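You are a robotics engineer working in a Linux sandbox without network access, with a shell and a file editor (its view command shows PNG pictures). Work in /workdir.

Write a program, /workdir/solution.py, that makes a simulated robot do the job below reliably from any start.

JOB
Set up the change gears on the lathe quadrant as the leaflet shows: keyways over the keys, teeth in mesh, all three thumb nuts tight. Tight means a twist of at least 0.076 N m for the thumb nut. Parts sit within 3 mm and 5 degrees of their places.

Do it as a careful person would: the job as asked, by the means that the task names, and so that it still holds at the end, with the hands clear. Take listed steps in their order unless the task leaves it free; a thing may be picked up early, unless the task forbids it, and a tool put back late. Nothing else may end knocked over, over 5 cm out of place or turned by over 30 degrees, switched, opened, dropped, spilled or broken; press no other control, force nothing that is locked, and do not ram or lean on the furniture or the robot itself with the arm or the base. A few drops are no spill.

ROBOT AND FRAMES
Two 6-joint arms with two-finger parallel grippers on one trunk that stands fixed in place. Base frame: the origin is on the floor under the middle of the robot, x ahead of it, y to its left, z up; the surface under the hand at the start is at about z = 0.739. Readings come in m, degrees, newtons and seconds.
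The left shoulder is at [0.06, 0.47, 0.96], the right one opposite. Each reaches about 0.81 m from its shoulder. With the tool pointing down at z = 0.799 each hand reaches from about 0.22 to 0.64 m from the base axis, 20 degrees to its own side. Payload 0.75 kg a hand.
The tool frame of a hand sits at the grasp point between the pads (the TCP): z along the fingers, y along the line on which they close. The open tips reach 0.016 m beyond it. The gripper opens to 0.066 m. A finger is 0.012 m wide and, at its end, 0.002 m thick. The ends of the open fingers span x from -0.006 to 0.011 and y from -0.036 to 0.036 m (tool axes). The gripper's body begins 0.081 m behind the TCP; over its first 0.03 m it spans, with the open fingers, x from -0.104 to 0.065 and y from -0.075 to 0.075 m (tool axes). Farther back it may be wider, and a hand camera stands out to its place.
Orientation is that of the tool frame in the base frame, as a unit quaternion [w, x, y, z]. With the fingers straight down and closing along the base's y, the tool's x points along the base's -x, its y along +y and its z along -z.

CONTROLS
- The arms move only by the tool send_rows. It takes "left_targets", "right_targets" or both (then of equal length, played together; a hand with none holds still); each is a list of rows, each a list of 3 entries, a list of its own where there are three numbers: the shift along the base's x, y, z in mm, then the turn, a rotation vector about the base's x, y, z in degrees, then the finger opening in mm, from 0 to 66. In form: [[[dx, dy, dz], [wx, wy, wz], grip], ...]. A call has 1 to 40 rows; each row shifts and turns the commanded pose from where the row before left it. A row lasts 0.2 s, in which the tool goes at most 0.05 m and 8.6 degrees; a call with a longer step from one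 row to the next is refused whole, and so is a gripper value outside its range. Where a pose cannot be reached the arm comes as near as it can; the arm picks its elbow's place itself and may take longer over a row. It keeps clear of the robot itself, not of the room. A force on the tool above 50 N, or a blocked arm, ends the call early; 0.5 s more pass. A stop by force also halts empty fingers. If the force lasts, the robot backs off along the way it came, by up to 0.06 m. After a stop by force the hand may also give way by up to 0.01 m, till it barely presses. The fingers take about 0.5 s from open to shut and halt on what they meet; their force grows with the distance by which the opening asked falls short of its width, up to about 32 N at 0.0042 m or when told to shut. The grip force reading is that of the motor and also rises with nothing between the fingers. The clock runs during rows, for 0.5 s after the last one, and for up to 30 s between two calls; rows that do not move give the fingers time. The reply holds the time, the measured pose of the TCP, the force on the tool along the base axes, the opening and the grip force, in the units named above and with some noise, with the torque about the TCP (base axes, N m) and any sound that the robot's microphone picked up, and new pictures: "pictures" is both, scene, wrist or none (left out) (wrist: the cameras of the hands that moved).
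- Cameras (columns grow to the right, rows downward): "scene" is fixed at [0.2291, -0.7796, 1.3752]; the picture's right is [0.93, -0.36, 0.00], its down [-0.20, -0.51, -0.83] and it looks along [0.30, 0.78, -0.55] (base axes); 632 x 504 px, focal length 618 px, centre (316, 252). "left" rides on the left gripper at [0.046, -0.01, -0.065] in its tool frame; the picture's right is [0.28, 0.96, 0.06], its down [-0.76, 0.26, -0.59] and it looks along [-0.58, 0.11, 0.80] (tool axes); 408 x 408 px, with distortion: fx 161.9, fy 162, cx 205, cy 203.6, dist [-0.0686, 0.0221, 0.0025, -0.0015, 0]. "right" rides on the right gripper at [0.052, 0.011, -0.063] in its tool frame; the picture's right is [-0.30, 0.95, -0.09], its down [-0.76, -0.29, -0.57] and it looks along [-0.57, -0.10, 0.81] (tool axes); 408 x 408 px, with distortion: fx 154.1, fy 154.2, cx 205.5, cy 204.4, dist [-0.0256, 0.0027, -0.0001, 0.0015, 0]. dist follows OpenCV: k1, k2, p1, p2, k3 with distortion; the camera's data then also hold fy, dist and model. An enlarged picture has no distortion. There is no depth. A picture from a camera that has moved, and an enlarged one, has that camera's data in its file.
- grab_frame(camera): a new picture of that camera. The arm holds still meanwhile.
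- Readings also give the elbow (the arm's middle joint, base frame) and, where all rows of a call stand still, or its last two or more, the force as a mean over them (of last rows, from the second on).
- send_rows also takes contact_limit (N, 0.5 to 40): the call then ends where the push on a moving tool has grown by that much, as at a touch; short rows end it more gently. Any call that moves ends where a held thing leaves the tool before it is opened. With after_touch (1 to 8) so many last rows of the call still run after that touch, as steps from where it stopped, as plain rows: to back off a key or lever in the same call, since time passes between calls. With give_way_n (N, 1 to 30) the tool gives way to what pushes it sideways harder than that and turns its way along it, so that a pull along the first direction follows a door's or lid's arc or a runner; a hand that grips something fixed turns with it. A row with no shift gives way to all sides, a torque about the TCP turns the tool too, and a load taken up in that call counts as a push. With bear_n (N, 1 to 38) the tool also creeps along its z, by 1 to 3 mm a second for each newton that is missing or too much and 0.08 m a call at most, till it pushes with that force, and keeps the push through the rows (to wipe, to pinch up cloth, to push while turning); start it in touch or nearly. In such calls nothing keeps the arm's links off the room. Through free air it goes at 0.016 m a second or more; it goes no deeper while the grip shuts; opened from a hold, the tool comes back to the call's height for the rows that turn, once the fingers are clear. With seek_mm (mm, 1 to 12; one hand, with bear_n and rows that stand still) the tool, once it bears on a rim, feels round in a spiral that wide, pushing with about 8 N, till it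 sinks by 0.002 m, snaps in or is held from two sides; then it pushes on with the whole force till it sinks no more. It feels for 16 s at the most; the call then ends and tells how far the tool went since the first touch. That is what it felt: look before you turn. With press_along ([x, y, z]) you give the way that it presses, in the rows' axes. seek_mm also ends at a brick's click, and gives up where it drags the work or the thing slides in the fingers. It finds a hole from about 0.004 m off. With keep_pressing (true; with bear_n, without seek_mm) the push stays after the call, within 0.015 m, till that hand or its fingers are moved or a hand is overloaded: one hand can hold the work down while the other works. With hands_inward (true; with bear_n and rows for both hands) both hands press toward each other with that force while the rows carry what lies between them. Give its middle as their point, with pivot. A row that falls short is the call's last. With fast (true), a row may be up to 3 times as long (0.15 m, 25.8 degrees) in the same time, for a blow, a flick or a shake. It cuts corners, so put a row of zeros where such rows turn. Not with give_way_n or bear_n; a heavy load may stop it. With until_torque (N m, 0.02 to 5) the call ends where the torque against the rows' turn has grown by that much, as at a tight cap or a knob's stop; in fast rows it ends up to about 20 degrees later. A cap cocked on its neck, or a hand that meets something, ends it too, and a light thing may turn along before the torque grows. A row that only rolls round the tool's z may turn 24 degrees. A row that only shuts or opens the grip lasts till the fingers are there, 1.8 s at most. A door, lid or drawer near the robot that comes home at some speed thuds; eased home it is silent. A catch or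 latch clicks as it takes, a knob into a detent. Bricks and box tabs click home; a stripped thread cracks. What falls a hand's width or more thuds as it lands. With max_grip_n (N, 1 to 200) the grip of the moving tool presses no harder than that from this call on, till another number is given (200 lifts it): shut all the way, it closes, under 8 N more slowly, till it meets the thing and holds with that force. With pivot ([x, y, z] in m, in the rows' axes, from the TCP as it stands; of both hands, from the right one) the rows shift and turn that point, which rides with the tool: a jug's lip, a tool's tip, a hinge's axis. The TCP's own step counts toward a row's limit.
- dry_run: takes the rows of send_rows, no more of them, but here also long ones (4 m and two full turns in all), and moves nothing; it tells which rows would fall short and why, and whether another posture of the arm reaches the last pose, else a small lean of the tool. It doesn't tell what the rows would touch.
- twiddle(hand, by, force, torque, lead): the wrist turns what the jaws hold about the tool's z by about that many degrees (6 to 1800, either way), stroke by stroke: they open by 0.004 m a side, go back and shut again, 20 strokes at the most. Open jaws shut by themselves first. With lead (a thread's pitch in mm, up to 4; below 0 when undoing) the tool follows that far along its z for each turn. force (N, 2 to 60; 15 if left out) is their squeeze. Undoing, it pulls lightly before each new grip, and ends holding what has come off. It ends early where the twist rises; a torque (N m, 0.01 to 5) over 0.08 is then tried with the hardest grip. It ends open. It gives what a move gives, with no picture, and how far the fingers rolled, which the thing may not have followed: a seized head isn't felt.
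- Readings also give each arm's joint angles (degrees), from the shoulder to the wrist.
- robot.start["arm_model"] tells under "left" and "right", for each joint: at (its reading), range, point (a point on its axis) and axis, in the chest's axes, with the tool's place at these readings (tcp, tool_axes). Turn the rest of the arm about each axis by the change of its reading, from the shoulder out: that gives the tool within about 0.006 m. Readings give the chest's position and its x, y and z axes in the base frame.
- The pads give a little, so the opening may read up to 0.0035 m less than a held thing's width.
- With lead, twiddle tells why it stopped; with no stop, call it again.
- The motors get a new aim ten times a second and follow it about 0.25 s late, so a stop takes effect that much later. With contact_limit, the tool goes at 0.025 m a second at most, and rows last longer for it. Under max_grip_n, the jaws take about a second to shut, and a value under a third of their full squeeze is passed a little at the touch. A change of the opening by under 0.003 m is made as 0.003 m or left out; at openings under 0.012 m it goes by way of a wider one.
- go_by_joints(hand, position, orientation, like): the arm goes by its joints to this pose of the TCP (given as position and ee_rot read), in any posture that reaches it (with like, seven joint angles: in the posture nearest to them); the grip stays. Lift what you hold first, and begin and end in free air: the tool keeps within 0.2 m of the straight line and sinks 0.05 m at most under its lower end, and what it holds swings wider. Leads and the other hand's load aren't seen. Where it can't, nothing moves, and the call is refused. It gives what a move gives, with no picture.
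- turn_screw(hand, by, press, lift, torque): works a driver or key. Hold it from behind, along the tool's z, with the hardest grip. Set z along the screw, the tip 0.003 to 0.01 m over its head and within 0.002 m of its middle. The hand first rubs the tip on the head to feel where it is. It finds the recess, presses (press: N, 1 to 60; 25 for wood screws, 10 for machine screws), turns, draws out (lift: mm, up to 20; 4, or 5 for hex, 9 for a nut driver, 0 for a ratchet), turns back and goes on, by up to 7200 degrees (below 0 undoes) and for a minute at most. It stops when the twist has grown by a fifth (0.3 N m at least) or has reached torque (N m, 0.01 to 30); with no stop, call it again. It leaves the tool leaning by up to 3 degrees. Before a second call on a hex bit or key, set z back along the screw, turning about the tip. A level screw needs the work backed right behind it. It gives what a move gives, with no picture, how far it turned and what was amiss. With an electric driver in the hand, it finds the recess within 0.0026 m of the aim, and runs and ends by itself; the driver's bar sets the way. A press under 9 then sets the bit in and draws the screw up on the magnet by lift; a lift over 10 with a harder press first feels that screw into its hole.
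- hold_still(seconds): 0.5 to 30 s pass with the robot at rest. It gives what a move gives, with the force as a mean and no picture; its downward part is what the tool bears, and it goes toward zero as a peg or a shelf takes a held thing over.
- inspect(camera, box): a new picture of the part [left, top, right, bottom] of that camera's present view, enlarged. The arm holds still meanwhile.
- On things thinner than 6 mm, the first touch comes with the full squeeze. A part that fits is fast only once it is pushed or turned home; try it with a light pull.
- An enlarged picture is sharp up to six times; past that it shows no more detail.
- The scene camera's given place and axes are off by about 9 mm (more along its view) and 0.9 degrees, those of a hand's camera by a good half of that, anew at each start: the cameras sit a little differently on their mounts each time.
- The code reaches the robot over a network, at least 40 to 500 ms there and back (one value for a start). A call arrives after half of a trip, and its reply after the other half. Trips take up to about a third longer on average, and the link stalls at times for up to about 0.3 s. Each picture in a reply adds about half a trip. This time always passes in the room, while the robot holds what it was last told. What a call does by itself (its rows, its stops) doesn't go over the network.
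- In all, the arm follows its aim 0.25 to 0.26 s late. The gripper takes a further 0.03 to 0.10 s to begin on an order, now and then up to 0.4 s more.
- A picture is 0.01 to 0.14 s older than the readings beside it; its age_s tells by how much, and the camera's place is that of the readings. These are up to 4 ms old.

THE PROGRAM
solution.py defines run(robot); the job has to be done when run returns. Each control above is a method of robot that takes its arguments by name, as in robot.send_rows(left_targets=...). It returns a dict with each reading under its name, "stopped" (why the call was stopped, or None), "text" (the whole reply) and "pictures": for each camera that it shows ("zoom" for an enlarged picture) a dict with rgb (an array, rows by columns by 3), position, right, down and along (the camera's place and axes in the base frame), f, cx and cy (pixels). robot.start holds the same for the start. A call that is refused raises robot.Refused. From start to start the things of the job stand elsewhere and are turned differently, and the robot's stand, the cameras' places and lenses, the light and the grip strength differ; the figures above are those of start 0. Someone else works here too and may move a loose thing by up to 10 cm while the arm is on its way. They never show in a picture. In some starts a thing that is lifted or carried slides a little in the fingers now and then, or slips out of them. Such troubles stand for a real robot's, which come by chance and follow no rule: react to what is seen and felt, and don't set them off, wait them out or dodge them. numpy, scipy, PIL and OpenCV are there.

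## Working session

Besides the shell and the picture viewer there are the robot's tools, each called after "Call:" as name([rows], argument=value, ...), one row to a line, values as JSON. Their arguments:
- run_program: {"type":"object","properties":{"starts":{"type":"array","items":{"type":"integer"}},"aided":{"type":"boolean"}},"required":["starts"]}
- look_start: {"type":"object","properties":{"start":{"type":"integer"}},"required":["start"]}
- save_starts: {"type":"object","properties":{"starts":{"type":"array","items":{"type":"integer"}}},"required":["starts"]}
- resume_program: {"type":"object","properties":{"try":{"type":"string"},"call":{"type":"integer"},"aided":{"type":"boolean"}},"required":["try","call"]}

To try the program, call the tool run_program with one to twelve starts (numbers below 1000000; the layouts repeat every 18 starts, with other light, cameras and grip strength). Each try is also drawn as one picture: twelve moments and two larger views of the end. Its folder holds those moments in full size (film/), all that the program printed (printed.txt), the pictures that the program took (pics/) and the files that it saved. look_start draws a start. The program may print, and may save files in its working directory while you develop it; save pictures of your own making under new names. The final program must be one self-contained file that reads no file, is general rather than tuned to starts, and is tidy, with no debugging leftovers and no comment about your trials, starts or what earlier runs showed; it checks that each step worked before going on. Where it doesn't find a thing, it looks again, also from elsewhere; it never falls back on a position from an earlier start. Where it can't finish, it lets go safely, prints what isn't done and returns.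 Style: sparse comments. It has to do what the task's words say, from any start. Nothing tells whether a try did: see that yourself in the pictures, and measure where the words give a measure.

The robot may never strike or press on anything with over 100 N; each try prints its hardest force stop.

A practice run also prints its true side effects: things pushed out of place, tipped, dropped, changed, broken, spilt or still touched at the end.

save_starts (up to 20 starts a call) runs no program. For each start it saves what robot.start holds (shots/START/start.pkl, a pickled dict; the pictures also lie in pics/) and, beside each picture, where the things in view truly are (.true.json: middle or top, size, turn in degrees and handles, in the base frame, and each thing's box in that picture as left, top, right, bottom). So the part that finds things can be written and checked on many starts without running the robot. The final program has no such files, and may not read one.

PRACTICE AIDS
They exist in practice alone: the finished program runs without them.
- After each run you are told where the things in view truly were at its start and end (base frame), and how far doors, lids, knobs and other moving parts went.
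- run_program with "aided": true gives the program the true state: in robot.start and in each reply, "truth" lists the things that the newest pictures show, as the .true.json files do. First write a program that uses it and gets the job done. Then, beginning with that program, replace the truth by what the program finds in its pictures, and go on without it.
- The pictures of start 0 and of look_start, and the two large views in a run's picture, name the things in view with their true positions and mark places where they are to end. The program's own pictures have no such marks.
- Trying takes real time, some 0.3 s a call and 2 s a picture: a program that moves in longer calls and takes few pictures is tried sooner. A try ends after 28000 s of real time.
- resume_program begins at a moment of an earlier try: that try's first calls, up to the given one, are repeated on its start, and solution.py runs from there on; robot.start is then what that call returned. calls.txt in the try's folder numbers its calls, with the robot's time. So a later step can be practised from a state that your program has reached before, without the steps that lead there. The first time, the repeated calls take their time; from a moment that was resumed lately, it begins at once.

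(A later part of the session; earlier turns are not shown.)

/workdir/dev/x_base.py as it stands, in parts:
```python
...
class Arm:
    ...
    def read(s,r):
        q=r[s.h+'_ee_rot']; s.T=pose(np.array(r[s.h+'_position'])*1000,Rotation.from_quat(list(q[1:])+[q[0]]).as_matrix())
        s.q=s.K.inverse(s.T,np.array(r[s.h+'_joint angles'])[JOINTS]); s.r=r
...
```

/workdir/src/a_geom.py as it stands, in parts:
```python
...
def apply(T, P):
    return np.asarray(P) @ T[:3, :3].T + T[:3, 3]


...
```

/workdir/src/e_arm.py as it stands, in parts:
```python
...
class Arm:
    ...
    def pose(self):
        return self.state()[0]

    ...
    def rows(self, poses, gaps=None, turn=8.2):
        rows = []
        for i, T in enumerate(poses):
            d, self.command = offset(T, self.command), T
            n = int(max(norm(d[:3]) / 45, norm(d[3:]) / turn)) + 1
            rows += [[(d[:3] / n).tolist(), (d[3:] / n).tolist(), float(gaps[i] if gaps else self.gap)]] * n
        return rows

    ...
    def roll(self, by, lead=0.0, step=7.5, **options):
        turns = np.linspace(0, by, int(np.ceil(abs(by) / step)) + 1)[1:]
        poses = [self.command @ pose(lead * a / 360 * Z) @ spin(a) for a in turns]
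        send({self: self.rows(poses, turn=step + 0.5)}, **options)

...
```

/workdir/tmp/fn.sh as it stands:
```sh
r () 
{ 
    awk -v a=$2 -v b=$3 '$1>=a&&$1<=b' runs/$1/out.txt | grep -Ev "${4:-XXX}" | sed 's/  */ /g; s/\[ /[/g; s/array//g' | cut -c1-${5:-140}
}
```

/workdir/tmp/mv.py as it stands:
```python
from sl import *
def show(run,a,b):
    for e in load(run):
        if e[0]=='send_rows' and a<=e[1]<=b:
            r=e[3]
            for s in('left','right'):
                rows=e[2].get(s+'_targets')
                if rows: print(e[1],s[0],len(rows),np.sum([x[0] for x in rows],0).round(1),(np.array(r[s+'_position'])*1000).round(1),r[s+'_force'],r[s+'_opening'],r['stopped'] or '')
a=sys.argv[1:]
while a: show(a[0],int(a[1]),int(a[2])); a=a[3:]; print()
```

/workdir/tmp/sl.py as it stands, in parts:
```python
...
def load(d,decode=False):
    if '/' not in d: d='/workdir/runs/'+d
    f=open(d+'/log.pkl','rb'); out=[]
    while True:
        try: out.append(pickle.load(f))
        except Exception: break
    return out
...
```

```bash
cd /workdir; for s in 0 1 3 5 7 8 10 12 14; do echo "== $s"; grep -E ' (pull|rolled) ' runs/041_start$s/out.txt | awk '$2=="rolled"{n[$3]++; if($8=="True") printf "%s#%d z%.1f q5=%.0f m%.2f %s %s%s", $3,n[$3],$4,$5,$6,$10,$14," "; last=$3} $2=="pull"{printf "-> m%.2f %s %s\n",$4,$7,$11}'; done
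```

```text
== 0
A#8 z41.4 q5=36 m-0.27 q-82 y-4 -> m0.46 q-82 y-15
A#9 z41.0 q5=142 m-0.27 q-82 y-11 -> m0.54 q-82 y-15
B#8 z41.0 q5=27 m-0.23 q-81 y-94 -> m0.52 q-87 y-96
B#9 z40.5 q5=142 m-0.22 q-87 y-89 -> m0.45 q-87 y-96
C#8 z40.6 q5=-15 m-0.13 q-88 y149 -> m0.49 q-88 y147
C#9 z40.4 q5=-141 m-0.17 q-88 y152 -> m0.50 q-89 y147
== 1
A#6 z41.1 q5=71 m-0.15 q-77 y-75 -> m0.15 q-77 y-74
A#7 z41.1 q5=134 m-0.20 q-77 y-75 -> m0.08 q-77 y-71
B#6 z41.1 q5=123 m-0.20 q-77 y-29 -> m0.32 q-77 y-31
B#7 z40.9 q5=144 m-0.10 q-77 y-30 -> m-0.02 q-77 y-31
C#5 z41.8 q5=147 m-0.17 q-77 y-13 -> m0.07 q-77 y-22
C#6 z40.7 q5=-140 m-0.25 q-77 y-15 -> m0.35 q-77 y-22
== 3
A#6 z41.2 q5=121 m-0.15 q-90 y-124 -> m0.48 q-90 y-125
A#7 z41.1 q5=129 m-0.15 q-90 y-122 -> m0.34 q-91 y-125
B#6 z38.3 q5=-13 m-0.19 q-89 y3 -> m0.28 q-90 y1
B#7 z37.8 q5=139 m-0.23 q-90 y7 -> m0.28 q-90 y2
C#6 z40.6 q5=-137 m-0.17 q-91 y-102 -> m0.57 q-92 y-106
C#7 z40.5 q5=-143 m-0.12 q-92 y-102 -> m0.26 q-92 y-106
== 5
A#6 z41.6 q5=24 m-0.22 q-96 y18 -> m0.56 q-96 y16
A#7 z41.1 q5=144 m-0.22 q-96 y21 -> m0.71 q-96 y16
B#6 z40.7 q5=-33 m-0.19 q-97 y45 -> m0.57 q-97 y44
B#7 z40.6 q5=-145 m-0.17 q-97 y49 -> m0.62 q-97 y44
C#6 z41.1 q5=-30 m-0.25 q-97 y165 -> m0.39 q-97 y164
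C#7 z40.8 q5=-146 m-0.17 q-97 y169 -> m0.29 q-97 y164
== 7
A#7 z41.7 q5=-40 m-0.24 q-60 y77 -> m0.15 q-60 y75
A#8 z40.8 q5=148 m-0.24 q-60 y80 -> m0.30 q-60 y75
B#7 z41.8 q5=-45 m-0.23 q-58 y-36 -> m0.23 q-58 y-40
B#8 z41.3 q5=135 m-0.23 q-58 y-38 -> m0.19 q-58 y-40
C#2 z46.7 q5=121 m-0.05 q-58 y-98 C#7 z41.5 q5=113 m-0.18 q-59 y-82 -> m0.12 q-60 y-84
C#8 z40.7 q5=-143 m-0.18 q-60 y-79 -> m0.24 q-61 y-83
== 8
A#6 z41.7 q5=39 m-0.24 q-79 y-87 -> m0.44 q-80 y-88
A#7 z41.2 q5=147 m-0.17 q-80 y-84 -> m0.61 q-80 y-88
B#6 z41.5 q5=32 m-0.19 q-78 y-71 -> m0.47 q-78 y-73
B#7 z41.1 q5=147 m-0.20 q-78 y-68 -> m0.41 q-81 y-72
C#6 z40.9 q5=-52 m-0.13 q-81 y177 -> m0.57 q-82 y176
C#7 z40.6 q5=-140 m-0.18 q-82 y-180 -> m0.48 q-82 y175
== 10
A#6 z41.1 q5=46 m-0.18 q-74 y80 -> m0.37 q-74 y75
A#7 z41.0 q5=142 m-0.20 q-74 y80 -> m0.35 q-75 y75
B#6 z41.5 q5=-39 m-0.19 q-75 y48 -> m0.23 q-75 y41
B#7 z41.1 q5=145 m-0.22 q-75 y46 -> m0.31 q-75 y41
C#6 z41.0 q5=-40 m-0.18 q-75 y-48 -> m0.14 q-76 y-47
C#7 z40.4 q5=-144 m-0.10 q-76 y-42 -> m0.37 q-76 y-48
== 12
A#8 z41.5 q5=-77 m-0.17 q-81 y-159 -> m0.44 q-81 y-160
A#9 z40.8 q5=138 m-0.16 q-81 y-156 -> m0.27 q-81 y-160
B#8 z41.4 q5=-22 m-0.25 q-79 y-95 -> m0.35 q-79 y-96
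B#9 z40.6 q5=141 m-0.14 q-79 y-93 -> m0.21 q-79 y-96
C#8 z41.1 q5=108 m-0.21 q-79 y-126 -> m0.30 q-80 y-126
C#9 z40.2 q5=-134 m-0.16 q-80 y-123 -> m0.25 q-80 y-126
== 14
A#6 z41.2 q5=46 m-0.17 q-81 y35 -> m0.87 q-82 y34
A#7 z41.1 q5=144 m-0.20 q-82 y37 -> m0.90 q-82 y34
B#6 z41.1 q5=47 m-0.21 q-87 y152 -> m0.61 q-87 y147
B#7 z40.7 q5=143 m-0.18 q-87 y151 -> m0.66 q-87 y147
C#6 z40.8 q5=-56 m-0.15 q-87 y110 -> m0.87 q-87 y103
C#7 z40.3 q5=-144 m-0.14 q-87 y106 -> m0.51 q-87 y103
```

```bash
cd /workdir; grep -E ' (pull) ' runs/041_start1/out.txt | cut -c1-20; cat > tmp/nut.py <<'EOF'
from sl import *
run=sys.argv[1]; a,b=map(int,sys.argv[2].split('-'))
for e in load(run):
    if e[0]!='send_rows' or not(a<=e[1]<=b): continue
    r=e[3]; s='left' if 'left_targets' in e[2] else 'right'; rows=e[2][s+'_targets']
    p=np.array(r[s+'_position']); T=[t for t in r['truth'] if 'nut' in t['name'] and norm((np.array(t['centre'])-p)[:2])<.03]
    print(e[1],s[0],len(rows),round(sum(x[1][2] for x in rows),1),round(rows[-1][2]),'q5',r[s+'_joint angles'][6],'M',r[s+'_moment'],'F',r[s+'_force'],round(r[s+'_opening']*1000,1),r[s+'_grasp_force'],[t['yaw'] for t in T],bool(r['stopped']))
EOF
cd tmp; python3 nut.py 041_start1 $(grep -E ' (pull) ' ../runs/041_start1/out.txt | awk 'NR==1{a=$1-3} NR==2{print a"-"$1+2}')
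```

```text
1110 pull 40.92 0.15
1124 pull 103.68 0.0
1239 pull 93.75 0.32
1249 pull 113.62 -0.
1352 pull 175.20 0.0
1367 pull -113.05 0.
1107 l 1 -0.2 34 q5 145.6 M [-0.15, 0.0, 0.15] F [-2.6, 5.4, -0.8] 33.5 0.0 [-103.0] False
1108 l 6 0.0 0 q5 145.6 M [0.06, 0.12, 0.14] F [-0.8, -0.3, 0.2] 23.1 32.9 [-103.0] False
1109 l 39 -289.3 0 q5 71.2 M [-0.2, 0.0, -0.15] F [-0.3, 1.4, 1.7] 22.6 30.9 [-152.0] True
1110 l 8 -30.0 0 q5 40.8 M [-0.19, -0.13, 0.15] F [-9.2, 13.4, 9.3] 14.3 33.1 [-151.0] False
1111 l 1 0.0 34 q5 40.8 M [0.1, 0.09, 0.03] F [-4.2, 6.9, 0.9] 34.3 0.1 [-151.0] False
1112 l 5 105.1 34 q5 147.7 M [0.04, 0.05, -0.09] F [-3.4, 7.0, 2.2] 34.3 0.1 [-151.0] False
1115 l 1 0.3 34 q5 147.5 M [0.08, 0.02, 0.09] F [4.2, -10.0, -4.2] 34.3 0.1 [-151.0] False
1116 l 1 -0.1 34 q5 147.4 M [-0.06, -0.07, 0.08] F [-5.1, 7.4, 1.0] 34.3 0.1 [-151.0] False
1117 l 1 -0.1 34 q5 147.0 M [-0.06, -0.08, 0.08] F [-4.9, 9.8, 2.4] 34.3 0.0 [-151.0] False
1118 l 1 -0.1 34 q5 146.3 M [-0.05, -0.09, 0.1] F [-6.8, 8.9, 1.0] 34.3 0.1 [-151.0] False
1119 l 1 -0.0 34 q5 146.1 M [-0.08, -0.08, 0.09] F [-4.5, 6.6, 0.6] 34.3 0.0 [-151.0] False
1120 l 1 -0.0 34 q5 146.1 M [0.1, -0.04, 0.07] F [-2.1, 2.1, 1.1] 34.3 0.0 [-151.0] False
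1121 l 1 -0.1 34 q5 146.0 M [-0.11, -0.12, 0.04] F [-4.9, 7.2, 1.6] 34.3 0.1 [-151.0] False
1122 l 6 0.0 0 q5 146.0 M [-0.1, 0.01, 0.02] F [-5.2, 7.8, 1.2] 22.9 32.0 [-150.0] False
1123 l 39 -289.4 0 q5 133.5 M [-0.07, 0.04, -0.2] F [0.6, -0.9, 0.1] 22.6 30.0 [-152.0] True
1124 l 8 -30.0 0 q5 103.5 M [-0.2, -0.07, 0.08] F [-5.3, 1.2, 0.6] 12.2 32.8 [-148.0] False
1125 l 1 0.0 34 q5 103.5 M [-0.09, 0.03, 0.15] F [-2.1, 1.9, 1.1] 34.3 0.1 [-148.0] False
1126 l 8 -0.0 34 q5 102.2 M [-0.07, -0.08, 0.05] F [-0.5, 0.0, -3.9] 34.3 0.1 [-148.0] False
```

```bash
cd /workdir; . tmp/fn.sh; r 041_start14 1190 1253 'keyed|lower|measure' 170; r 041_start5 1359 1403 'keyed|lower|measure' 200
```

```text
1194 look left quadrant 0.50 seen 0.84 inn [0.3 0.3 0.4 0.1 -0.2 0.1] err [2.2 2.4 3.3 -0.2]
1199 close_in [1.3 2.1 0.1 0.4 -0.4 0.3]
1204 look right quadrant 0.52 seen 0.52 inn [-1. -0.8 -0.1 0. 0.3 -0.3] err [1.1 1.2 2.9 -0.5]
1213 look right quadrant 0.46 seen 0.45 inn [0.1 -0. 0.1 0.1 0.5 0. ] err [1.4 1.3 3.1 -0.5]
1215 SETBACK the fingers met something
1219 hold on left 7.56 8 8 24.99 -80.00 0.64
1219 hold on right 7.30 8 8 20.00 80.00 0.57
1225 look left quadrant 0.56 seen 0.84 inn [1. 2.2 0.1 0.2 0. 0.2] err [1.8 2.5 3.1 0.6]
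1227 look left quadrant 0.53 seen 0.83 inn [0.2 0.6 0.2 0.1 -0.2 0.1] err [2. 2.7 3.2 0.6]
1232 close_in [0.8 1.3 0.1 0.3 0.1 0.4]
1237 look right quadrant 0.53 seen 0.50 inn [-0.5 -0.7 -0.3 0. 0.2 -0.2] err [1.3 1.7 2.7 0.4]
1246 look right quadrant 0.43 seen 0.51 inn [-0.1 -0. -0.1 0.1 0.5 0.1] err [1.4 1.7 2.9 0.5]
1251 close_in [1.8 -3. -0.4 -0.8 -0.4 -0.6]
1252 SETBACK the fingers missed the wall of the boss
1362 hold on left 9.06 8 8 29.99 -80.00 0.64
1362 hold on right 7.71 8 8 20.01 90.00 0.61
1369 look left quadrant 0.49 seen 0.64 inn [-0.3 0.1 0.1 0.2 0.1 -0.1] err [6.5 2.1 1.8 0.5]
1378 look left quadrant 0.49 seen 0.65 inn [-0.2 0.4 0.5 0.2 -0.1 -0. ] err [6.3 2.3 2.3 0.5]
1383 close_in [1.8 4.7 -1.7 1.4 0.1 1.4]
1388 look right quadrant 0.52 seen 0.75 inn [0.5 0.7 0.3 0.2 -0.1 -0. ] err [6.9 2.5 2.3 0.5]
1396 look right quadrant 0.48 seen 0.73 inn [0. -0.2 -0.1 0.3 0.1 0.1] err [6.8 2. 1.9 0.6]
1401 close_in [0.1 -1.1 -0. -0.2 -0. -0.2]
```

```bash
cd /workdir/tmp; python3 mv.py 041_start14 1226 1252 041_start5 1379 1403 | cut -c1-130; python3 sf.py 041_start14 1227 1246 size=420 cols=2
```

```text
1226 l 6 [  4.1   9.6 -36.9] [282.7  60.7 810.4] [0.4, -1.7, 4.1] 0.038 
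1228 l 10 [ -2.   -0.9 -23.2] [282.9  63.5 785.3] [-0.4, 2.0, 2.8] 0.038 
1229 l 1 [ 5.8 -2.2  2.1] [284.   62.9 784.9] [-4.8, 6.2, 3.8] 0.038 
1230 l 1 [-2.9  1.6 -2. ] [285.   62.2 784.8] [-1.2, 0.6, 2.9] 0.038 
1231 l 1 [-1.4 -2.5  2.7] [283.7  62.7 784.4] [-2.3, 2.2, 0.5] 0.038 
1232 l 1 [ 0.3  0.9 -0.1] [283.5  62.4 784.6] [-0.7, 0.5, 2.2] 0.038 
1233 l 6 [0. 0. 0.] [282.6  61.  784.9] [-0.9, 1.6, 1.8] 0.0267 
1234 r 17 [   8.3  309.7 -121.4] [ 268.5 -119.4  832.3] [-3.9, -5.5, 2.0] 0.0327 
1235 r 5 [ -4.8  -5.2 -23.9] [ 266.8 -118.8  813. ] [0.1, 0.8, 4.0] 0.0327 
1236 r 1 [0. 0. 0.] [ 266.1 -118.4  812.4] [0.4, 0.0, 3.2] 0.0258 
1238 r 8 [  0.1  -0.1 -35. ] [ 265.  -120.7  776.5] [-0.7, -1.7, 3.9] 0.0258 
1239 r 3 [1.7 4.7 2.1] [ 265.2 -118.5  776.7] [-1.9, -4.8, 3.6] 0.0258 
1240 r 1 [-0.9 -1.  -1.3] [ 265.6 -118.   776.6] [-2.0, -2.9, 3.8] 0.0258 
1241 r 1 [-1.3 -0.4 -0.8] [ 265.5 -117.4  776. ] [0.1, -2.0, 4.0] 0.0258 
1242 r 1 [-0.4 -0.1  0.7] [ 264.5 -117.1  776.1] [0.0, -1.8, 1.5] 0.0258 
1243 r 1 [ 2.5 -0.4 -0.6] [ 263.2 -117.6  775.6] [-4.8, -4.2, 2.4] 0.0258 
1244 r 1 [-0.3 -0.2  0.8] [ 265.  -116.7  776. ] [0.8, 0.5, 0.5] 0.0258 
1245 r 1 [-0.9 -1.1 -0.4] [ 264.3 -116.6  775.8] [-0.2, 1.5, 1.9] 0.0258 
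1247 r 6 [  1.3  -0.5 -13.2] [ 264.3 -118.   763.4] [-2.0, -1.1, 3.5] 0.0258 
1248 r 1 [-0.5  0.6 -0.8] [ 264.1 -116.9  762.9] [-0.5, -0.6, 3.1] 0.0258 
1249 r 1 [0.6 0.4 0.9] [ 264.1 -116.9  762.8] [-1.5, -1.9, 2.7] 0.0258 
1250 r 1 [-0.   0.1  0.4] [ 264.1 -117.   762.8] [-1.9, -1.6, 1.8] 0.0258 
1251 r 1 [-0.3  0.1 -0.3] [ 263.3 -117.6  762.6] [-3.1, -2.7, 2.0] 0.0258 
1252 r 6 [0. 0. 0.] [ 262.5 -117.2  762.7] [-0.5, -1.9, 5.8] 0.0173 

1379 l 10 [ -0.3   6.7 -30.2] [296.9  57.  797.9] [1.3, -1.7, 4.4] 0.0361 
1380 l 3 [ 2.7 -5.6  3.5] [296.7  56.2 797.5] [-4.7, 5.3, 3.0] 0.0361 
1381 l 1 [-0.5  0.  -0.1] [297.6  55.6 797.8] [-2.2, 2.8, 3.1] 0.0361 
1382 l 1 [-1.8  2.8 -1. ] [298.3  55.9 797.5] [1.9, -1.0, 0.7] 0.0361 
1383 l 1 [ 1.  -4.4  3. ] [296.7  56.  797.4] [-2.4, 4.7, 0.3] 0.0361 
1384 l 6 [0. 0. 0.] [294.2  54.4 797.4] [-2.9, 4.8, 2.0] 0.0248 
1385 r 17 [  49.2  292.5 -105.2] [ 297.3 -128.7  848.7] [-5.2, -6.0, 1.9] 0.0317 
1386 r 5 [ -5.   -5.1 -24.9] [ 295.5 -129.1  828.6] [1.5, 1.6, 4.2] 0.0317 
1387 r 1 [0. 0. 0.] [ 293.5 -129.   827.5] [-0.9, -0.6, 3.3] 0.0246 
1389 r 8 [  6.6   3.2 -32.3] [ 295.9 -129.5  793.8] [-4.8, -3.7, 3.5] 0.0246 
1390 r 1 [-3.2  2.3 -0.5] [ 294.9 -128.4  793.1] [-4.4, -5.4, 1.9] 0.0246 
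1391 r 1 [ 0.1  0.3 -0.4] [ 294.8 -128.6  792.9] [-4.8, -6.2, 2.7] 0.0246 
1392 r 1 [-0.   0.5 -0.3] [ 293.7 -126.9  791.9] [-4.3, -5.0, 2.8] 0.0246 
1393 r 1 [-0.2  0.4 -0.1] [ 293.8 -127.2  791.9] [-4.5, -5.9, 1.0] 0.0246 
1394 r 1 [-0.   0.3 -0.1] [ 293.8 -127.2  792. ] [-4.1, -7.4, 0.6] 0.0246 
1395 r 1 [-0.2  0.4 -0.1] [ 293.3 -126.5  791.7] [-4.5, -7.3, 2.0] 0.0246 
1397 r 6 [  2.7  -1.3 -11.9] [ 293.6 -126.2  779.2] [-5.6, -3.8, 3.8] 0.0246 
1398 r 1 [-2.8 -3.  -2.8] [ 294.2 -125.6  779.3] [-2.2, -0.2, 3.4] 0.0246 
1399 r 1 [-1.7 -0.4  1.9] [ 293.2 -126.6  778.6] [2.9, 3.6, -1.3] 0.0246 
1400 r 1 [3.1 3.7 0.9] [ 293.3 -126.9  778.4] [-5.1, -4.4, 1.5] 0.0246 
1401 r 1 [ 0.1 -0.5  0.3] [ 293.2 -126.9  778.5] [-2.8, -4.4, -0.1] 0.0246 
1402 r 6 [0. 0. 0.] [ 292.9 -126.2  778.6] [-2.9, -3.7, 1.6] 0.0154 
1403 l 9 [34.2  3.5 -3.5] [294.8  52.6 798.2] [0.4, 2.2, 5.6] 0.0248 stopped in row 9 (left hand): the force on the tool passed it
1403 r 9 [34.3 -0.9 -1.3] [ 294.5 -122.1  777. ] [1.2, 0.1, 3.1] 0.0145 stopped in row 9 (left hand): the force on the tool passed
```

View /workdir/tmp/a.png

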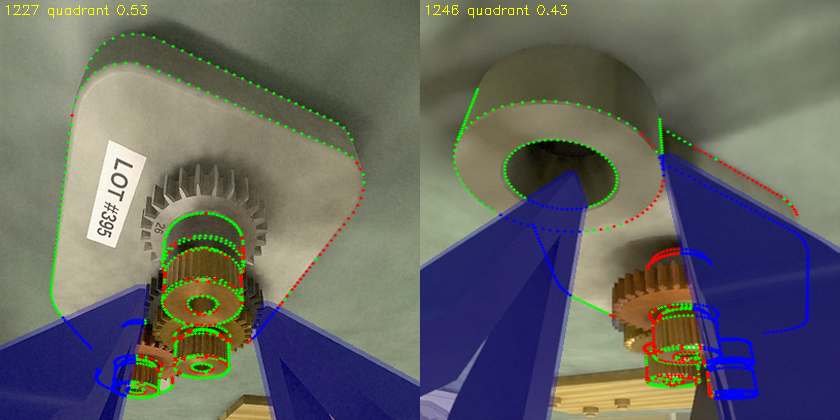

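```bash
cd /workdir; . tmp/fn.sh; for s in 5 1 8; do echo == $s; tmp/o 041_start$s 'sliding|hold on|SETB' 26 | sed 's/array//g' | cut -c1-125; done; python3 - <<'EOF'
import cv2,numpy as np
ims=[cv2.imread(f'runs/041_start{s}/film.png')[600:,60:1170] for s in (5,14)]
cv2.imwrite('tmp/a.png',np.vstack(ims))
EOF
```

```text
== 5
1322 hold on right 6.57 8 8 20.01 80.00 0.59
1358 SETBACK the fingers met something
1362 hold on left 9.06 8 8 29.99 -80.00 0.64
1362 hold on right 7.71 8 8 20.01 90.00 0.61
1403 SETBACK stopped in row 9 (left hand): the force on the tool passed its limit at 50 N (the readings are from after the st
1407 hold on left 10.56 8 8 35.00 -80.00 0.62
1407 hold on right 6.55 8 8 20.00 80.00 0.59
1438 SETBACK stopped in row 9 (left hand): the force on the tool passed its limit at 50 N (the readings are from after the st
1442 hold on left 9.06 8 8 30.00 -80.00 0.64
1442 hold on right 7.66 8 8 20.00 90.00 0.57
1467 sliding [-33. 0. -0.] (([1., -2., -1.]), ([0., 0., 0.]), 25.1) (([0., 2., -0.]), ([0., 0., 0.]), 14.0)
1468 SETBACK stopped in row 7 (left hand): the force on the tool passed its limit at 53 N (the readings are from after the st
1472 hold on left 10.56 8 8 35.00 -80.00 0.62
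1472 hold on right 9.11 8 8 30.00 80.00 0.55
1501 SETBACK the fingers missed the wall of the boss
1505 hold on left 13.50 8 8 35.00 -60.00 0.61
1505 hold on right 7.66 8 8 20.00 90.00 0.57
1532 sliding [-33. -1. -0.] (([2., -3., -1.]), ([0., 0., 0.]), 25.1) (([1., 3., -1.]), ([0., 0., 0.]), 14.0)
1533 SETBACK stopped in row 6 (left hand): the force on the tool passed its limit at 52 N (the readings are from after the st
1537 hold on left 12.07 8 8 40.01 -80.00 0.61
1537 hold on right 7.66 8 8 19.99 90.00 0.57
1574 SETBACK stopped in row 9 (left hand): the force on the tool passed its limit at 50 N (the readings are from after the st
1578 hold on left 10.52 8 8 30.01 -70.00 0.64
1578 hold on right 7.72 8 8 19.99 90.00 0.62
1612 sliding [-32. -0. 0.] (([2., -4., -2.]), ([0., 0., 0.]), 25.3) (([1., 5., -2.]), ([0., 0., 0.]), 14.3)
1613 SETBACK stopped in row 7 (left hand): the force on the tool passed its limit at 53 N (the readings are from after the st
== 1
159 sliding [8. 1. -2.] (([-0., 1., -0.]), ([0., 0., 0.]), 9.9) (([1., 1., 2.]), ([0., 0., 0.]), 14.0)
162 sliding [9. 1. -4.] (([-7., 9., -2.]), ([-6., -2., 0.]), 8.6) (([2., 1., 3.]), ([-4., -0., -1.]), 13.8)
163 SETBACK stopped in row 1 (left hand): the held thing left the tool; the commanded pose is now the measured one
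165 hold on left 7.84 3 3 24.99 -80.00 0.73
165 hold on right 7.85 3 3 20.01 90.00 0.75
197 sliding [8. 1. -1.] (([-1., 1., 0.]), ([0., 0., 0.]), 9.9) (([1., -1., 1.]), ([0., 0., 0.]), 14.0)
198 SETBACK stopped in row 9 (right hand): the held thing left the tool; the commanded pose is now the measured one
200 hold on left 7.79 2 2 19.99 -90.00 0.75
200 hold on right 6.92 2 2 20.01 80.00 0.71
208 SETBACK the quadrant is not where it was
215 hold on left 10.68 2 2 30.00 -90.00 0.67
215 hold on right 7.75 2 2 20.00 90.00 0.66
249 sliding [7. 1. -1.] (([-0., 1., 1.]), ([0., 0., 0.]), 9.9) (([0., -2., 0.]), ([0., 0., 0.]), 13.5)
251 sliding [6. 1. -2.] (([-0., 2., 1.]), ([-5., -1., 0.]), 9.9) (([-0., -2., 1.]), ([-3., 1., 0.]), 13.5)
253 sliding [3. -0. -1.] (([-0., 3., 1.]), ([-10., -3., 0.]), 9.9) (([-0., -2., 1.]), ([-5., 1., 0.]), 13.5)
1369 hold on left 7.91 7 7 19.96 -90.00 0.69
1369 hold on right 7.29 7 7 20.03 80.00 0.64
1407 sliding [-21. -0. 2.] (([1., -2., -3.]), ([0., 0., 0.]), 25.0) (([1., 2., -3.]), ([0., 0., 0.]), 14.3)
1409 sliding [-8. -3. 3.] (([1., -3., -3.]), ([13., 2., 1.]), 25.0) (([2., 1., -5.]), ([10., -2., 2.]), 14.3)
1411 sliding [-4. -5. 4.] (([2., -3., -3.]), ([20., 6., 2.]), 25.0) (([1., 0., -5.]), ([11., -2., 4.]), 14.3)
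1413 sliding [-2. -5. 4.] (([2., -3., -2.]), ([24., 12., 4.]), 25.0) (([2., -0., -6.]), ([9., -1., 5.]), 14.6)
1415 sliding [-3. -5. 3.] (([2., -3., -3.]), ([28., 17., 5.]), 25.0) (([2., -0., -6.]), ([6., 1., 5.]), 14.6)
1417 sliding [-1. -5. 2.] (([2., -3., -3.]), ([30., 23., 5.]), 25.0) (([2., -0., -6.]), ([4., 2., 5.]), 14.6)
1419 sliding [0. -5. 2.] (([2., -3., -3.]), ([30., 28., 5.]), 25.0) (([1., 0., -6.]), ([1., 4., 5.]), 14.6)
1421 sliding [1. -5. 2.] (([2., -3., -2.]), ([30., 30., 5.]), 25.0) (([1., 0., -6.]), ([-1., 6., 5.]), 14.3)
1423 SETBACK stopped in row 1 (left hand): the force on the tool passed its limit at 50 N (the readings are from after the st
== 8
159 hold on left 7.70 6 6 25.00 -80.00 0.86
159 hold on right 6.48 6 6 20.00 80.00 0.86
183 sliding [3. -2. 1.] (([-0., 0., 0.]), ([0., 0., 0.]), 10.3) (([0., -0., 1.]), ([0., 0., 0.]), 14.8)
185 sliding [1. -1. 1.] (([-0., 0., -0.]), ([-1., 1., -0.]), 10.3) (([1., 0., 1.]), ([-3., 1., -1.]), 14.8)
187 sliding [-1. 0. 0.] (([-0., 1., -0.]), ([-1., 1., -0.]), 10.3) (([1., 1., 1.]), ([-4., 1., -1.]), 14.4)
189 sliding [-1. -1. -1.] (([-0., 1., -1.]), ([0., 1., 0.]), 10.3) (([1., 2., 1.]), ([-5., -0., -1.]), 14.4)
191 sliding [1. -1. -1.] (([-0., 0., -1.]), ([0., 1., 1.]), 10.3) (([0., 3., 1.]), ([-4., -1., -2.]), 14.4)
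193 sliding [1. 1. -2.] (([-1., 1., -0.]), ([-1., 1., 2.]), 10.3) (([0., 3., 1.]), ([-4., -1., -2.]), 14.4)
195 sliding [-2. -0. -1.] (([-0., 1., -0.]), ([-2., -0., 2.]), 10.3) (([0., 3., 2.]), ([-3., -3., -2.]), 14.4)
1165 hold on left 7.55 6 6 25.03 -80.00 0.64
1165 hold on right 6.12 6 6 19.96 80.00 0.61
1199 SETBACK the fingers met something
1203 hold on left 7.55 6 6 25.04 -80.00 0.64
1203 hold on right 7.91 6 6 24.96 80.00 0.55
1238 SETBACK the fingers missed the wall of the boss
1242 hold on left 7.63 6 6 20.05 -90.00 0.67
1242 hold on right 6.13 6 6 19.95 80.00 0.62
1280 sliding [-7. -4. 5.] (([1., 0., 0.]), ([0., 0., 0.]), 25.8) (([-1., 0., -0.]), ([0., 0., 0.]), 14.8)
1282 sliding [-3. -6. 4.] (([1., -0., 0.]), ([7., 3., -0.]), 25.8) (([-1., 0., -0.]), ([0., -0., 0.]), 14.8)
1284 sliding [-1. -4. 3.] (([1., 0., 0.]), ([12., 8., -1.]), 25.8) (([-0., 1., -1.]), ([-1., 2., 0.]), 14.8)
1286 sliding [2. -4. 1.] (([1., -0., 0.]), ([15., 10., -1.]), 25.8) (([-1., 1., -1.]), ([-3., 2., 0.]), 14.8)
1288 sliding [1. -3. 0.] (([1., -0., 0.]), ([14., 13., -1.]), 25.8) (([-0., 2., -1.]), ([-5., 3., 0.]), 14.4)
1290 sliding [1. -2. 0.] (([1., -0., 0.]), ([13., 15., -2.]), 25.8) (([-1., 2., -1.]), ([-6., 4., 1.]), 14.4)
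1292 sliding [1. -2. 0.] (([1., -0., 0.]), ([12., 16., -3.]), 25.8) (([0., 2., -1.]), ([-6., 4., 1.]), 14.4)
```

View /workdir/tmp/a.png

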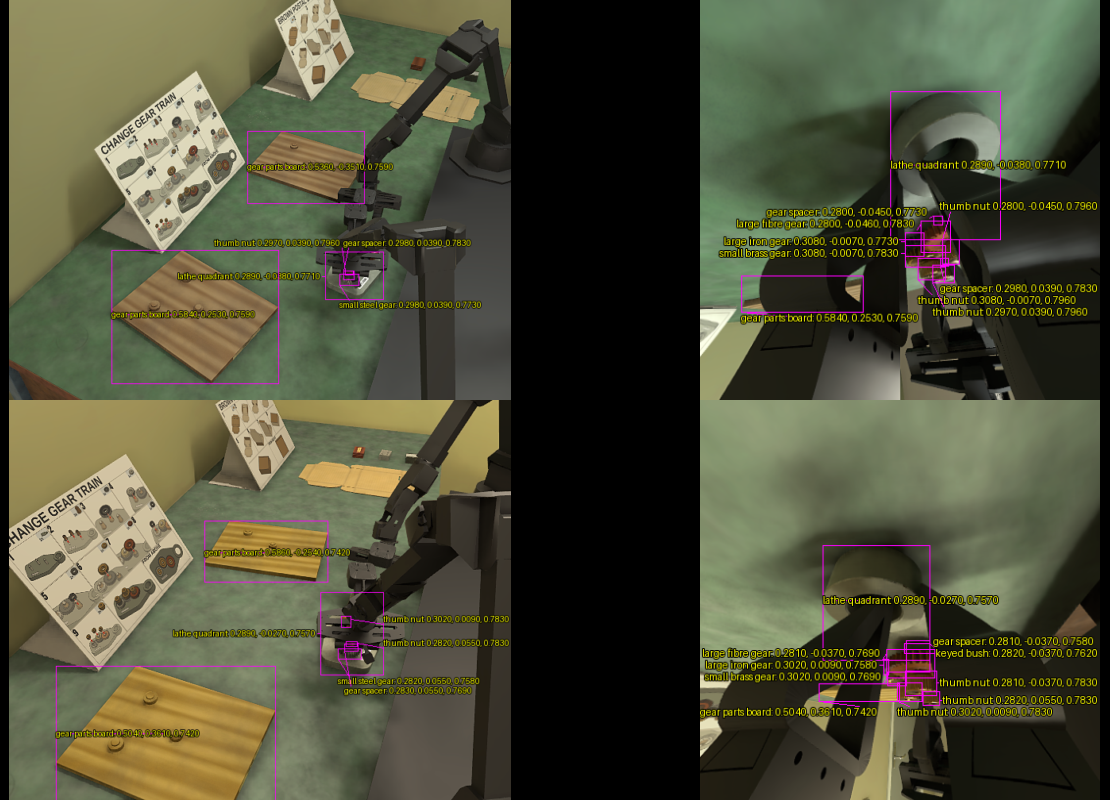

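```bash
cd /workdir/tmp; cat > hh.py <<'EOF'
from sl import *
import re
for s in (14,0,10,9,5,8,7):
    run=f'041_start{s}'; L=open(f'../runs/{run}/out.txt').read().split('\n')
    ev={int(l.split()[0]):l for l in L if ' close_in ' in l or 'met something' in l}
    last=None; out=[]
    for e in load(run):
        if e[0]!='send_rows': continue
        r=e[3]
        if last and e[1]==last[0]+1: out.append(last[1]+' open %.1f'%(r[last[2]+'_opening']*1000)); last=None
        if e[1] in ev:
            P=[pose(np.array(r[k+'_position'])*1000,Rotation.from_quat(np.roll(r[k+'_ee_rot'],-1)).as_matrix()) for k in('left','right')]
            if norm(P[0][:3,3]-P[1][:3,3])>250: continue
            c=[apply(T,[-110,0,-115]) for T in P]
            side='left' if 'left_targets' in e[2] else 'right'
            last=(e[1],f"{e[1]} {(c[0]-c[1]).round()} {re.sub(' +',' ',ev[e[1]].split(None,2)[2])[:18]}",side)
    print(s,' | '.join(out))
EOF
python3 hh.py
```

```text
14 148 [15. 67. 25.] [-0.1 -1. -0.6 -0. open 16.6 | 1215 [27. 63. 23.] the fingers met so open 26.0 | 1251 [31. 60. 30.] [ 1.8 -3. -0.4 -0. open 17.3 | 1292 [-24.  68.  12.] the fingers met so open 24.8 | 1326 [30. 50. 26.] [ 1.9 -2.1 -0.2 -0 open 18.2 | 1370 [-20. 107.  21.] [-0.2 -3.5 1.1 -1. open 18.9 | 1409 [32. 62. 30.] [ 1.4 -1.5 -0.7 -0 open 18.2 | 1449 [31. 63. 30.] [ 1.5 -2.3 -0.1 -0 open 18.4 | 1493 [40. 80. 32.] [ 1. -1.9 -0.7 -0. open 19.1
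0 250 [ 12. 105.  17.] [-0.5 0.1 -1.1 0.3 open 15.9 | 1297 [28. 95. 12.] the fingers met so open 25.2 | 1329 [25. 96. 10.] the fingers met so open 25.0 | 1365 [26. 57. 21.] [ 1.3 -0.8 0.5 -0. open 16.9 | 1400 [23. 56. 24.] [ 1.2 -1.9 -0.2 -0 open 16.4 | 1496 [-25. 178.  18.] [-0.2 -0.4 -0. -0. open 15.9
10 133 [-60.  92.   8.] [0.1 0.3 0.6 0. 0. open 14.5 | 1246 [-5. 53. 18.] [ 2.5 -3.6 -0.2 -1 open 16.6 | 1291 [-0. 82. 16.] [ 2.2 -4.5 1.1 -1. open 18.1 | 1331 [ 1. 65. 15.] [ 1.3 -5.5 0.3 -1. open 17.5 | 1370 [15. 66. 14.] [ 1.7 -4.7 0.8 -1. open 16.5 | 1411 [39. 95. 17.] [ 2.4 1.4 1.4 0.7  open 13.9
9 184 [ 69. 102.  19.] [ 0.1 -0.2 0.5 0.1 open 13.6 | 227 [115.  89.   4.] [ 0.5 0.1 0.9 0.3  open 16.7 | 262 [117. 128.  11.] [ 1.3 -0.1 1.7 0.2 open 16.3 | 292 [134.  83.  13.] [-0.3 -0.4 0.2 0.  open 16.0 | 321 [89. 67. 10.] [-0.3 -0.3 0.1 -0. open 15.0 | 367 [106. 128.   8.] [ 0.1 1.1 1.8 0.5  open 16.0 | 401 [107. 113.   2.] [0.6 1.3 2. 0.4 0. open 16.0 | 434 [109. 112.   5.] [ 0.1 1.4 1.7 0.4  open 15.6 | 463 [135. 101.  11.] [ 0.3 -0. 0.6 -0.  open 13.6
5 121 [ 10. 111.  25.] [ 0.4 0.1 0.6 0.1  open 15.2 | 167 [19. 62. 22.] [ 0.9 -0.2 1.1 0.2 open 15.2 | 1358 [ 7. 82. 22.] the fingers met so open 25.5 | 1401 [20. 76. 29.] [ 0.1 -1.1 -0. -0. open 15.4 | 1436 [ 8. 96. 34.] [-0. 0.7 0.5 0.9 0 open 14.0 | 1464 [64. 75. 32.] [-0.3 -0.4 0.1 0.1 open 15.4 | 1500 [ 17. 121.  24.] [-1.4 0. -0.5 0.1  open 17.9 | 1529 [68. 95. 31.] [ 0.5 -0.4 0.4 0.1 open 15.4 | 1572 [ 60. 106.  37.] [ 0.5 -0.1 0.5 -0. open 15.6 | 1609 [28. 78. 31.] [ 0.2 -0.4 -0. -0. open 15.0
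8 180 [-42.  42.  21.] [-0.6 0.1 0.1 -0.2 open 15.6 | 1199 [-38.  54.  12.] the fingers met so open 25.5 | 1237 [14. 57. 17.] [ 4.7 -6.2 0.6 -1. open 17.1 | 1277 [-40.  32.  17.] [ 0.2 -2.1 -0.5 -0 open 16.0
7 97 [-79.  72.   8.] [ 0.5 0.3 1.2 0.4  open 14.1 | 1214 [-78.  55.  14.] [ 1.1 -3.1 0.6 -1. open 15.2 | 1276 [-82.  70.  16.] [-0.1 -0.1 -0.4 -0 open 14.1
```

```bash
cd /workdir/tmp; cat > hh.py <<'EOF'
from sl import *
for s,a,b in ((8,1219,1238),(0,1283,1297),(14,1357,1370)):
    for e in load(f'041_start{s}'):
        if e[0]=='send_rows' and a<=e[1]<=b and (e[1]%2 or len(e[2].get('right_targets',[]))>2):
            r=e[3]; print(e[1],*[f"{(np.array(r[k+'_position'])*1000).round(1)} {r[k+'_force']}" for k in('left','right')],[(t['centre'][:2],t['yaw']) for t in r['truth'] if 'quad' in t['name']])
    print(r['right_joint angles'],r['left_joint angles'])
EOF
python3 hh.py
```

```text
1219 [269.7  55.8 800.1] [-3.5, 4.5, 0.5] [ 272.4 -414.1  959.2] [6.0, 1.6, 1.2] [([0.288, -0.026], -81.0)]
1220 [269.6  55.8 800.1] [-3.1, 4.2, -0.7] [ 278.8 -105.6  854.1] [-3.9, -4.2, 1.4] [([0.288, -0.026], -81.0)]
1221 [269.6  55.8 800.1] [-3.1, 5.6, 0.1] [ 276.4 -105.2  833.4] [0.2, 0.7, 3.0] [([0.288, -0.026], -81.0)]
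1224 [269.6  55.8 800.1] [-3.1, 4.1, 0.3] [ 275.3 -109.6  798.1] [1.1, 1.6, 3.4] [([0.288, -0.026], -81.0)]
1225 [269.6  55.8 800.1] [-3.2, 4.3, -0.1] [ 275.3 -109.1  796.7] [-4.3, -4.6, 3.3] [([0.288, -0.026], -81.0)]
1226 [269.6  55.8 800.1] [-3.5, 3.5, 0.1] [ 273.9 -107.9  796.6] [-2.5, -1.4, 1.4] [([0.288, -0.026], -81.0)]
1227 [269.6  55.8 800.1] [-3.8, 3.7, 1.0] [ 274.5 -107.7  796.7] [-0.5, -0.8, 3.4] [([0.288, -0.026], -81.0)]
1228 [269.6  55.8 800.1] [-3.7, 5.1, 0.1] [ 272.6 -108.6  794.2] [-5.4, -5.5, 3.3] [([0.288, -0.026], -81.0)]
1229 [269.6  55.8 800.1] [-3.0, 4.2, 0.6] [ 273.6 -107.6  794.7] [-0.2, 1.6, 1.1] [([0.288, -0.026], -81.0)]
1230 [269.6  55.8 800.1] [-3.1, 4.4, -0.2] [ 273.9 -108.9  794.4] [0.1, 1.3, 0.6] [([0.288, -0.026], -81.0)]
1231 [269.6  55.8 800.1] [-3.6, 4.5, 0.5] [ 273.3 -107.3  794.8] [1.5, 1.4, 1.9] [([0.288, -0.026], -81.0)]
1233 [269.6  55.8 800.1] [-3.6, 3.9, 0.0] [ 272.8 -107.7  785.5] [-0.1, 0.1, 6.2] [([0.288, -0.026], -81.0)]
1234 [269.7  55.8 800.1] [-3.5, 4.1, 0.3] [ 274.4 -107.   784.4] [-2.5, -3.4, 9.3] [([0.289, -0.026], -81.0)]
1235 [269.7  55.8 800.1] [-2.8, 4.1, -0.9] [ 274.  -106.9  784.4] [-0.2, 1.1, 9.4] [([0.289, -0.026], -81.0)]
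1236 [269.7  55.8 800.1] [-3.9, 4.0, -0.3] [ 274.3 -107.2  784.3] [-2.1, -1.9, 10.1] [([0.289, -0.026], -81.0)]
1237 [269.7  55.8 800.1] [-4.1, 4.1, -0.8] [ 273.9 -107.   784.4] [0.8, -3.0, 13.8] [([0.289, -0.026], -81.0)]
1238 [270.   55.6 800.3] [-3.0, 4.5, 0.8] [ 269.7 -104.4  784.5] [1.5, 0.8, 10.5] [([0.289, -0.026], -81.0)]
[57.1, 22.9, 0.0, 122.6, 30.4, 12.8, -57.1] [60.3, 25.6, 0.0, 112.5, 20.4, 19.2, -34.4]
1283 [290.3  66.5 794.2] [-3.7, 5.8, 1.7] [ 267.3 -116.9  845.1] [-3.6, -5.2, 2.5] [([0.286, -0.024], -89.0)]
1284 [290.3  66.5 794.2] [-3.9, 5.0, 1.5] [ 267.  -120.6  825.2] [-0.6, 2.0, 3.6] [([0.286, -0.024], -89.0)]
1285 [290.3  66.5 794.2] [-3.6, 5.8, 2.2] [ 267.1 -121.1  824.3] [-1.6, 0.0, 2.5] [([0.286, -0.024], -89.0)]
1287 [290.3  66.5 794.2] [-2.8, 5.7, 2.6] [ 273.3 -122.   790.4] [-3.5, -4.4, 3.1] [([0.286, -0.024], -89.0)]
1288 [290.3  66.5 794.2] [-3.3, 4.9, 0.8] [ 272.6 -121.6  788.2] [-3.5, -3.2, 3.6] [([0.286, -0.024], -89.0)]
1289 [290.3  66.5 794.2] [-4.0, 4.9, 1.1] [ 271.5 -122.7  787.5] [-3.9, -4.6, 3.1] [([0.286, -0.024], -89.0)]
1290 [290.3  66.5 794.2] [-3.9, 5.1, 2.1] [ 271.5 -122.2  787.2] [-4.7, -4.2, 3.5] [([0.286, -0.024], -89.0)]
1291 [290.3  66.5 794.2] [-3.3, 4.8, 1.7] [ 271.1 -122.1  785.1] [-1.8, -2.3, 3.5] [([0.286, -0.024], -89.0)]
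1292 [290.3  66.5 794.2] [-4.1, 5.4, 2.4] [ 270.2 -122.1  785. ] [-3.1, -1.7, 2.1] [([0.286, -0.024], -89.0)]
1293 [290.3  66.5 794.2] [-4.0, 5.8, 1.9] [ 270.2 -122.5  784.8] [-3.2, -3.8, 3.4] [([0.286, -0.024], -89.0)]
1294 [290.3  66.5 794.2] [-3.4, 5.3, 2.0] [ 271.1 -122.2  784.6] [-3.7, -4.0, 3.3] [([0.286, -0.024], -89.0)]
1296 [291.   67.5 794.3] [-4.5, 8.3, 7.7] [ 276.5 -126.4  782.3] [-3.9, -13.3, 28.1] [([0.287, -0.023], -88.0)]
1297 [292.8  69.5 794.2] [-3.4, 8.9, 8.9] [ 280.2 -124.9  782.2] [-6.5, -20.1, 27.8] [([0.29, -0.021], -88.0)]
[54.2, 21.8, 0.0, 125.4, 36.3, 11.3, -55.4] [54.7, 27.0, 0.0, 111.5, 32.4, 22.8, -47.3]
1357 [285.2  69.7 782.9] [-0.7, -1.8, 3.0] [ 313.1 -129.1  774. ] [-3.0, -2.9, 4.6] [([0.289, -0.026], -86.0)]
1358 [285.2  69.7 782.9] [-0.4, -1.0, 2.8] [ 311.3 -128.3  773.4] [-2.9, -3.4, 3.8] [([0.289, -0.026], -86.0)]
1359 [285.2  69.7 782.9] [-0.8, -1.8, 3.7] [ 310.6 -127.8  773.3] [-4.1, -3.1, 4.2] [([0.289, -0.026], -86.0)]
1360 [285.2  69.7 782.9] [-1.3, -2.3, 3.8] [ 310.5 -128.6  772.5] [-3.0, -4.5, 4.8] [([0.289, -0.026], -86.0)]
1361 [285.2  69.7 782.9] [-0.2, -1.3, 2.7] [ 310.8 -127.3  772.5] [-3.7, -4.1, 3.7] [([0.289, -0.026], -86.0)]
1362 [285.2  69.7 782.9] [-0.5, -1.6, 3.4] [ 309.4 -126.   773.1] [-2.1, -2.9, 3.7] [([0.289, -0.026], -86.0)]
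1363 [285.2  69.7 782.9] [-1.2, -1.0, 2.7] [ 308.7 -124.9  772.7] [-1.7, 0.0, 3.4] [([0.289, -0.026], -86.0)]
1366 [285.3  69.7 782.9] [-0.4, -1.7, 3.0] [ 308.7 -124.5  762.7] [-4.3, -6.0, 10.1] [([0.289, -0.026], -86.0)]
1367 [285.3  69.8 782.8] [-0.5, -0.4, 3.8] [ 308.6 -124.5  762.7] [-1.4, -2.2, 7.4] [([0.289, -0.026], -86.0)]
1369 [285.3  69.8 782.8] [-0.8, -1.0, 3.2] [ 308.6 -124.6  762.7] [-2.3, -3.4, 10.2] [([0.289, -0.026], -86.0)]
[47.3, 27.8, 0.0, 121.2, 62.3, 16.9, -95.8] [53.8, 28.3, 0.0, 114.0, 49.7, 20.8, -77.7]
```

```bash
cd /workdir/tmp; cat cm.py | head -30; cat sl.py | head -30
```

```text
from sl import *
from e_arm import *
def rd(r,s): return pose(np.array(r[s+'_position'])*1000,Rotation.from_quat(np.roll(r[s+'_ee_rot'],-1)).as_matrix())
def track(run):
    L=[e for e in load(run) if e[0] in('start','send_rows')]; st=L[0][3]; C={s:pose(rd(st,s)[:3,3],DOWN) for s in('left','right')}; out=[]
    for e in L[1:]:
        for s in C:
            rows=e[2].get(s+'_targets')
            if rows:
                for r in rows: C[s]=nudge(C[s],np.r_[r[0],r[1]])
                if e[3]['stopped']: C[s]=rd(e[3],s)
                out.append((e[1],s,C[s],rd(e[3],s),e[3],len(rows)))
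    return st,out
if __name__=='__main__':
  for run in sys.argv[1:]:
    last={}; print(run); k=0
    for n,s,C,R,r,m in track(run)[1]:
        d=offset(C,R); big=norm(d[:2])>22 or norm(d[3:])>8
        if big!=last.get(s,False) and k<6: k+=1; print(' ',n,s,m,d.round(),R[:3,3].round(),r[s+'_joint angles'])
        last[s]=big
import pickle,cv2,sys,glob,numpy as np
sys.path[:0]=['/workdir/src','/workdir/tmp']
np.set_printoptions(precision=2,suppress=True,linewidth=220)
def load(d,decode=False):
    if '/' not in d: d='/workdir/runs/'+d
    f=open(d+'/log.pkl','rb'); out=[]
    while True:
        try: out.append(pickle.load(f))
        except Exception: break
    return out
def pic(r,k=None):
    p=r['pictures']; p=p[k] if k else list(p.values())[0]
    return {**p,'rgb':cv2.imdecode(p['rgb'],1)}
def full(r):
    return {**r,'pictures':{k:pic(r,k) for k in r['pictures']}}
def save(n,rgb): cv2.imwrite(n,rgb[...,::-1])
from c_shapes import *
KINDS={'keyed bush':BUSH,'small steel gear':STEEL,'large iron gear':IRON,'small brass gear':BRASS,'large fibre gear':FIBRE,'gear spacer':SPACER,'thumb nut':NUT}
def tpose(t): return pose([t['centre'][0]*1000,t['centre'][1]*1000,t['foot_top_z'][0]*1000],rot(t['yaw']*Z))
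def drawfit(view,T,edges,crop=None,size=300,txt='',col=None):
    im=view.rgb[...,::-1].copy(); h,sh=view.support(T,edges); uv=view.uv(apply(T,edges[:,:3]))
    im[view.hidden>0]=(im[view.hidden>0]*0.6+np.array([60,0,0])).astype(np.uint8)
    if crop:
        c=(uv.min(0)+uv.max(0))/2; r=np.ptp(uv,axis=0).max()*0.5*crop
    else: c=view.size/2; r=view.size.max()/2
    k=size/(2*r); M=np.float32([[k,0,size/2-k*c[0]],[0,k,size/2-k*c[1]]]); im=cv2.warpAffine(im,M,(size,size),flags=cv2.INTER_CUBIC)
    im=cv2.convertScaleAbs((im/255.)**0.7*255)
    for p,w,s in zip((uv-c)*k+size/2,h,sh):
        if abs(p).max()<5000: cv2.circle(im,tuple(np.int32(p*8)),7,col or ((255,0,0) if not s else (0,255,0) if w>.4 else (0,0,255)),-1,cv2.LINE_AA,3)
    cv2.putText(im,txt,(3,14),0,0.45,(0,255,255),1)
```

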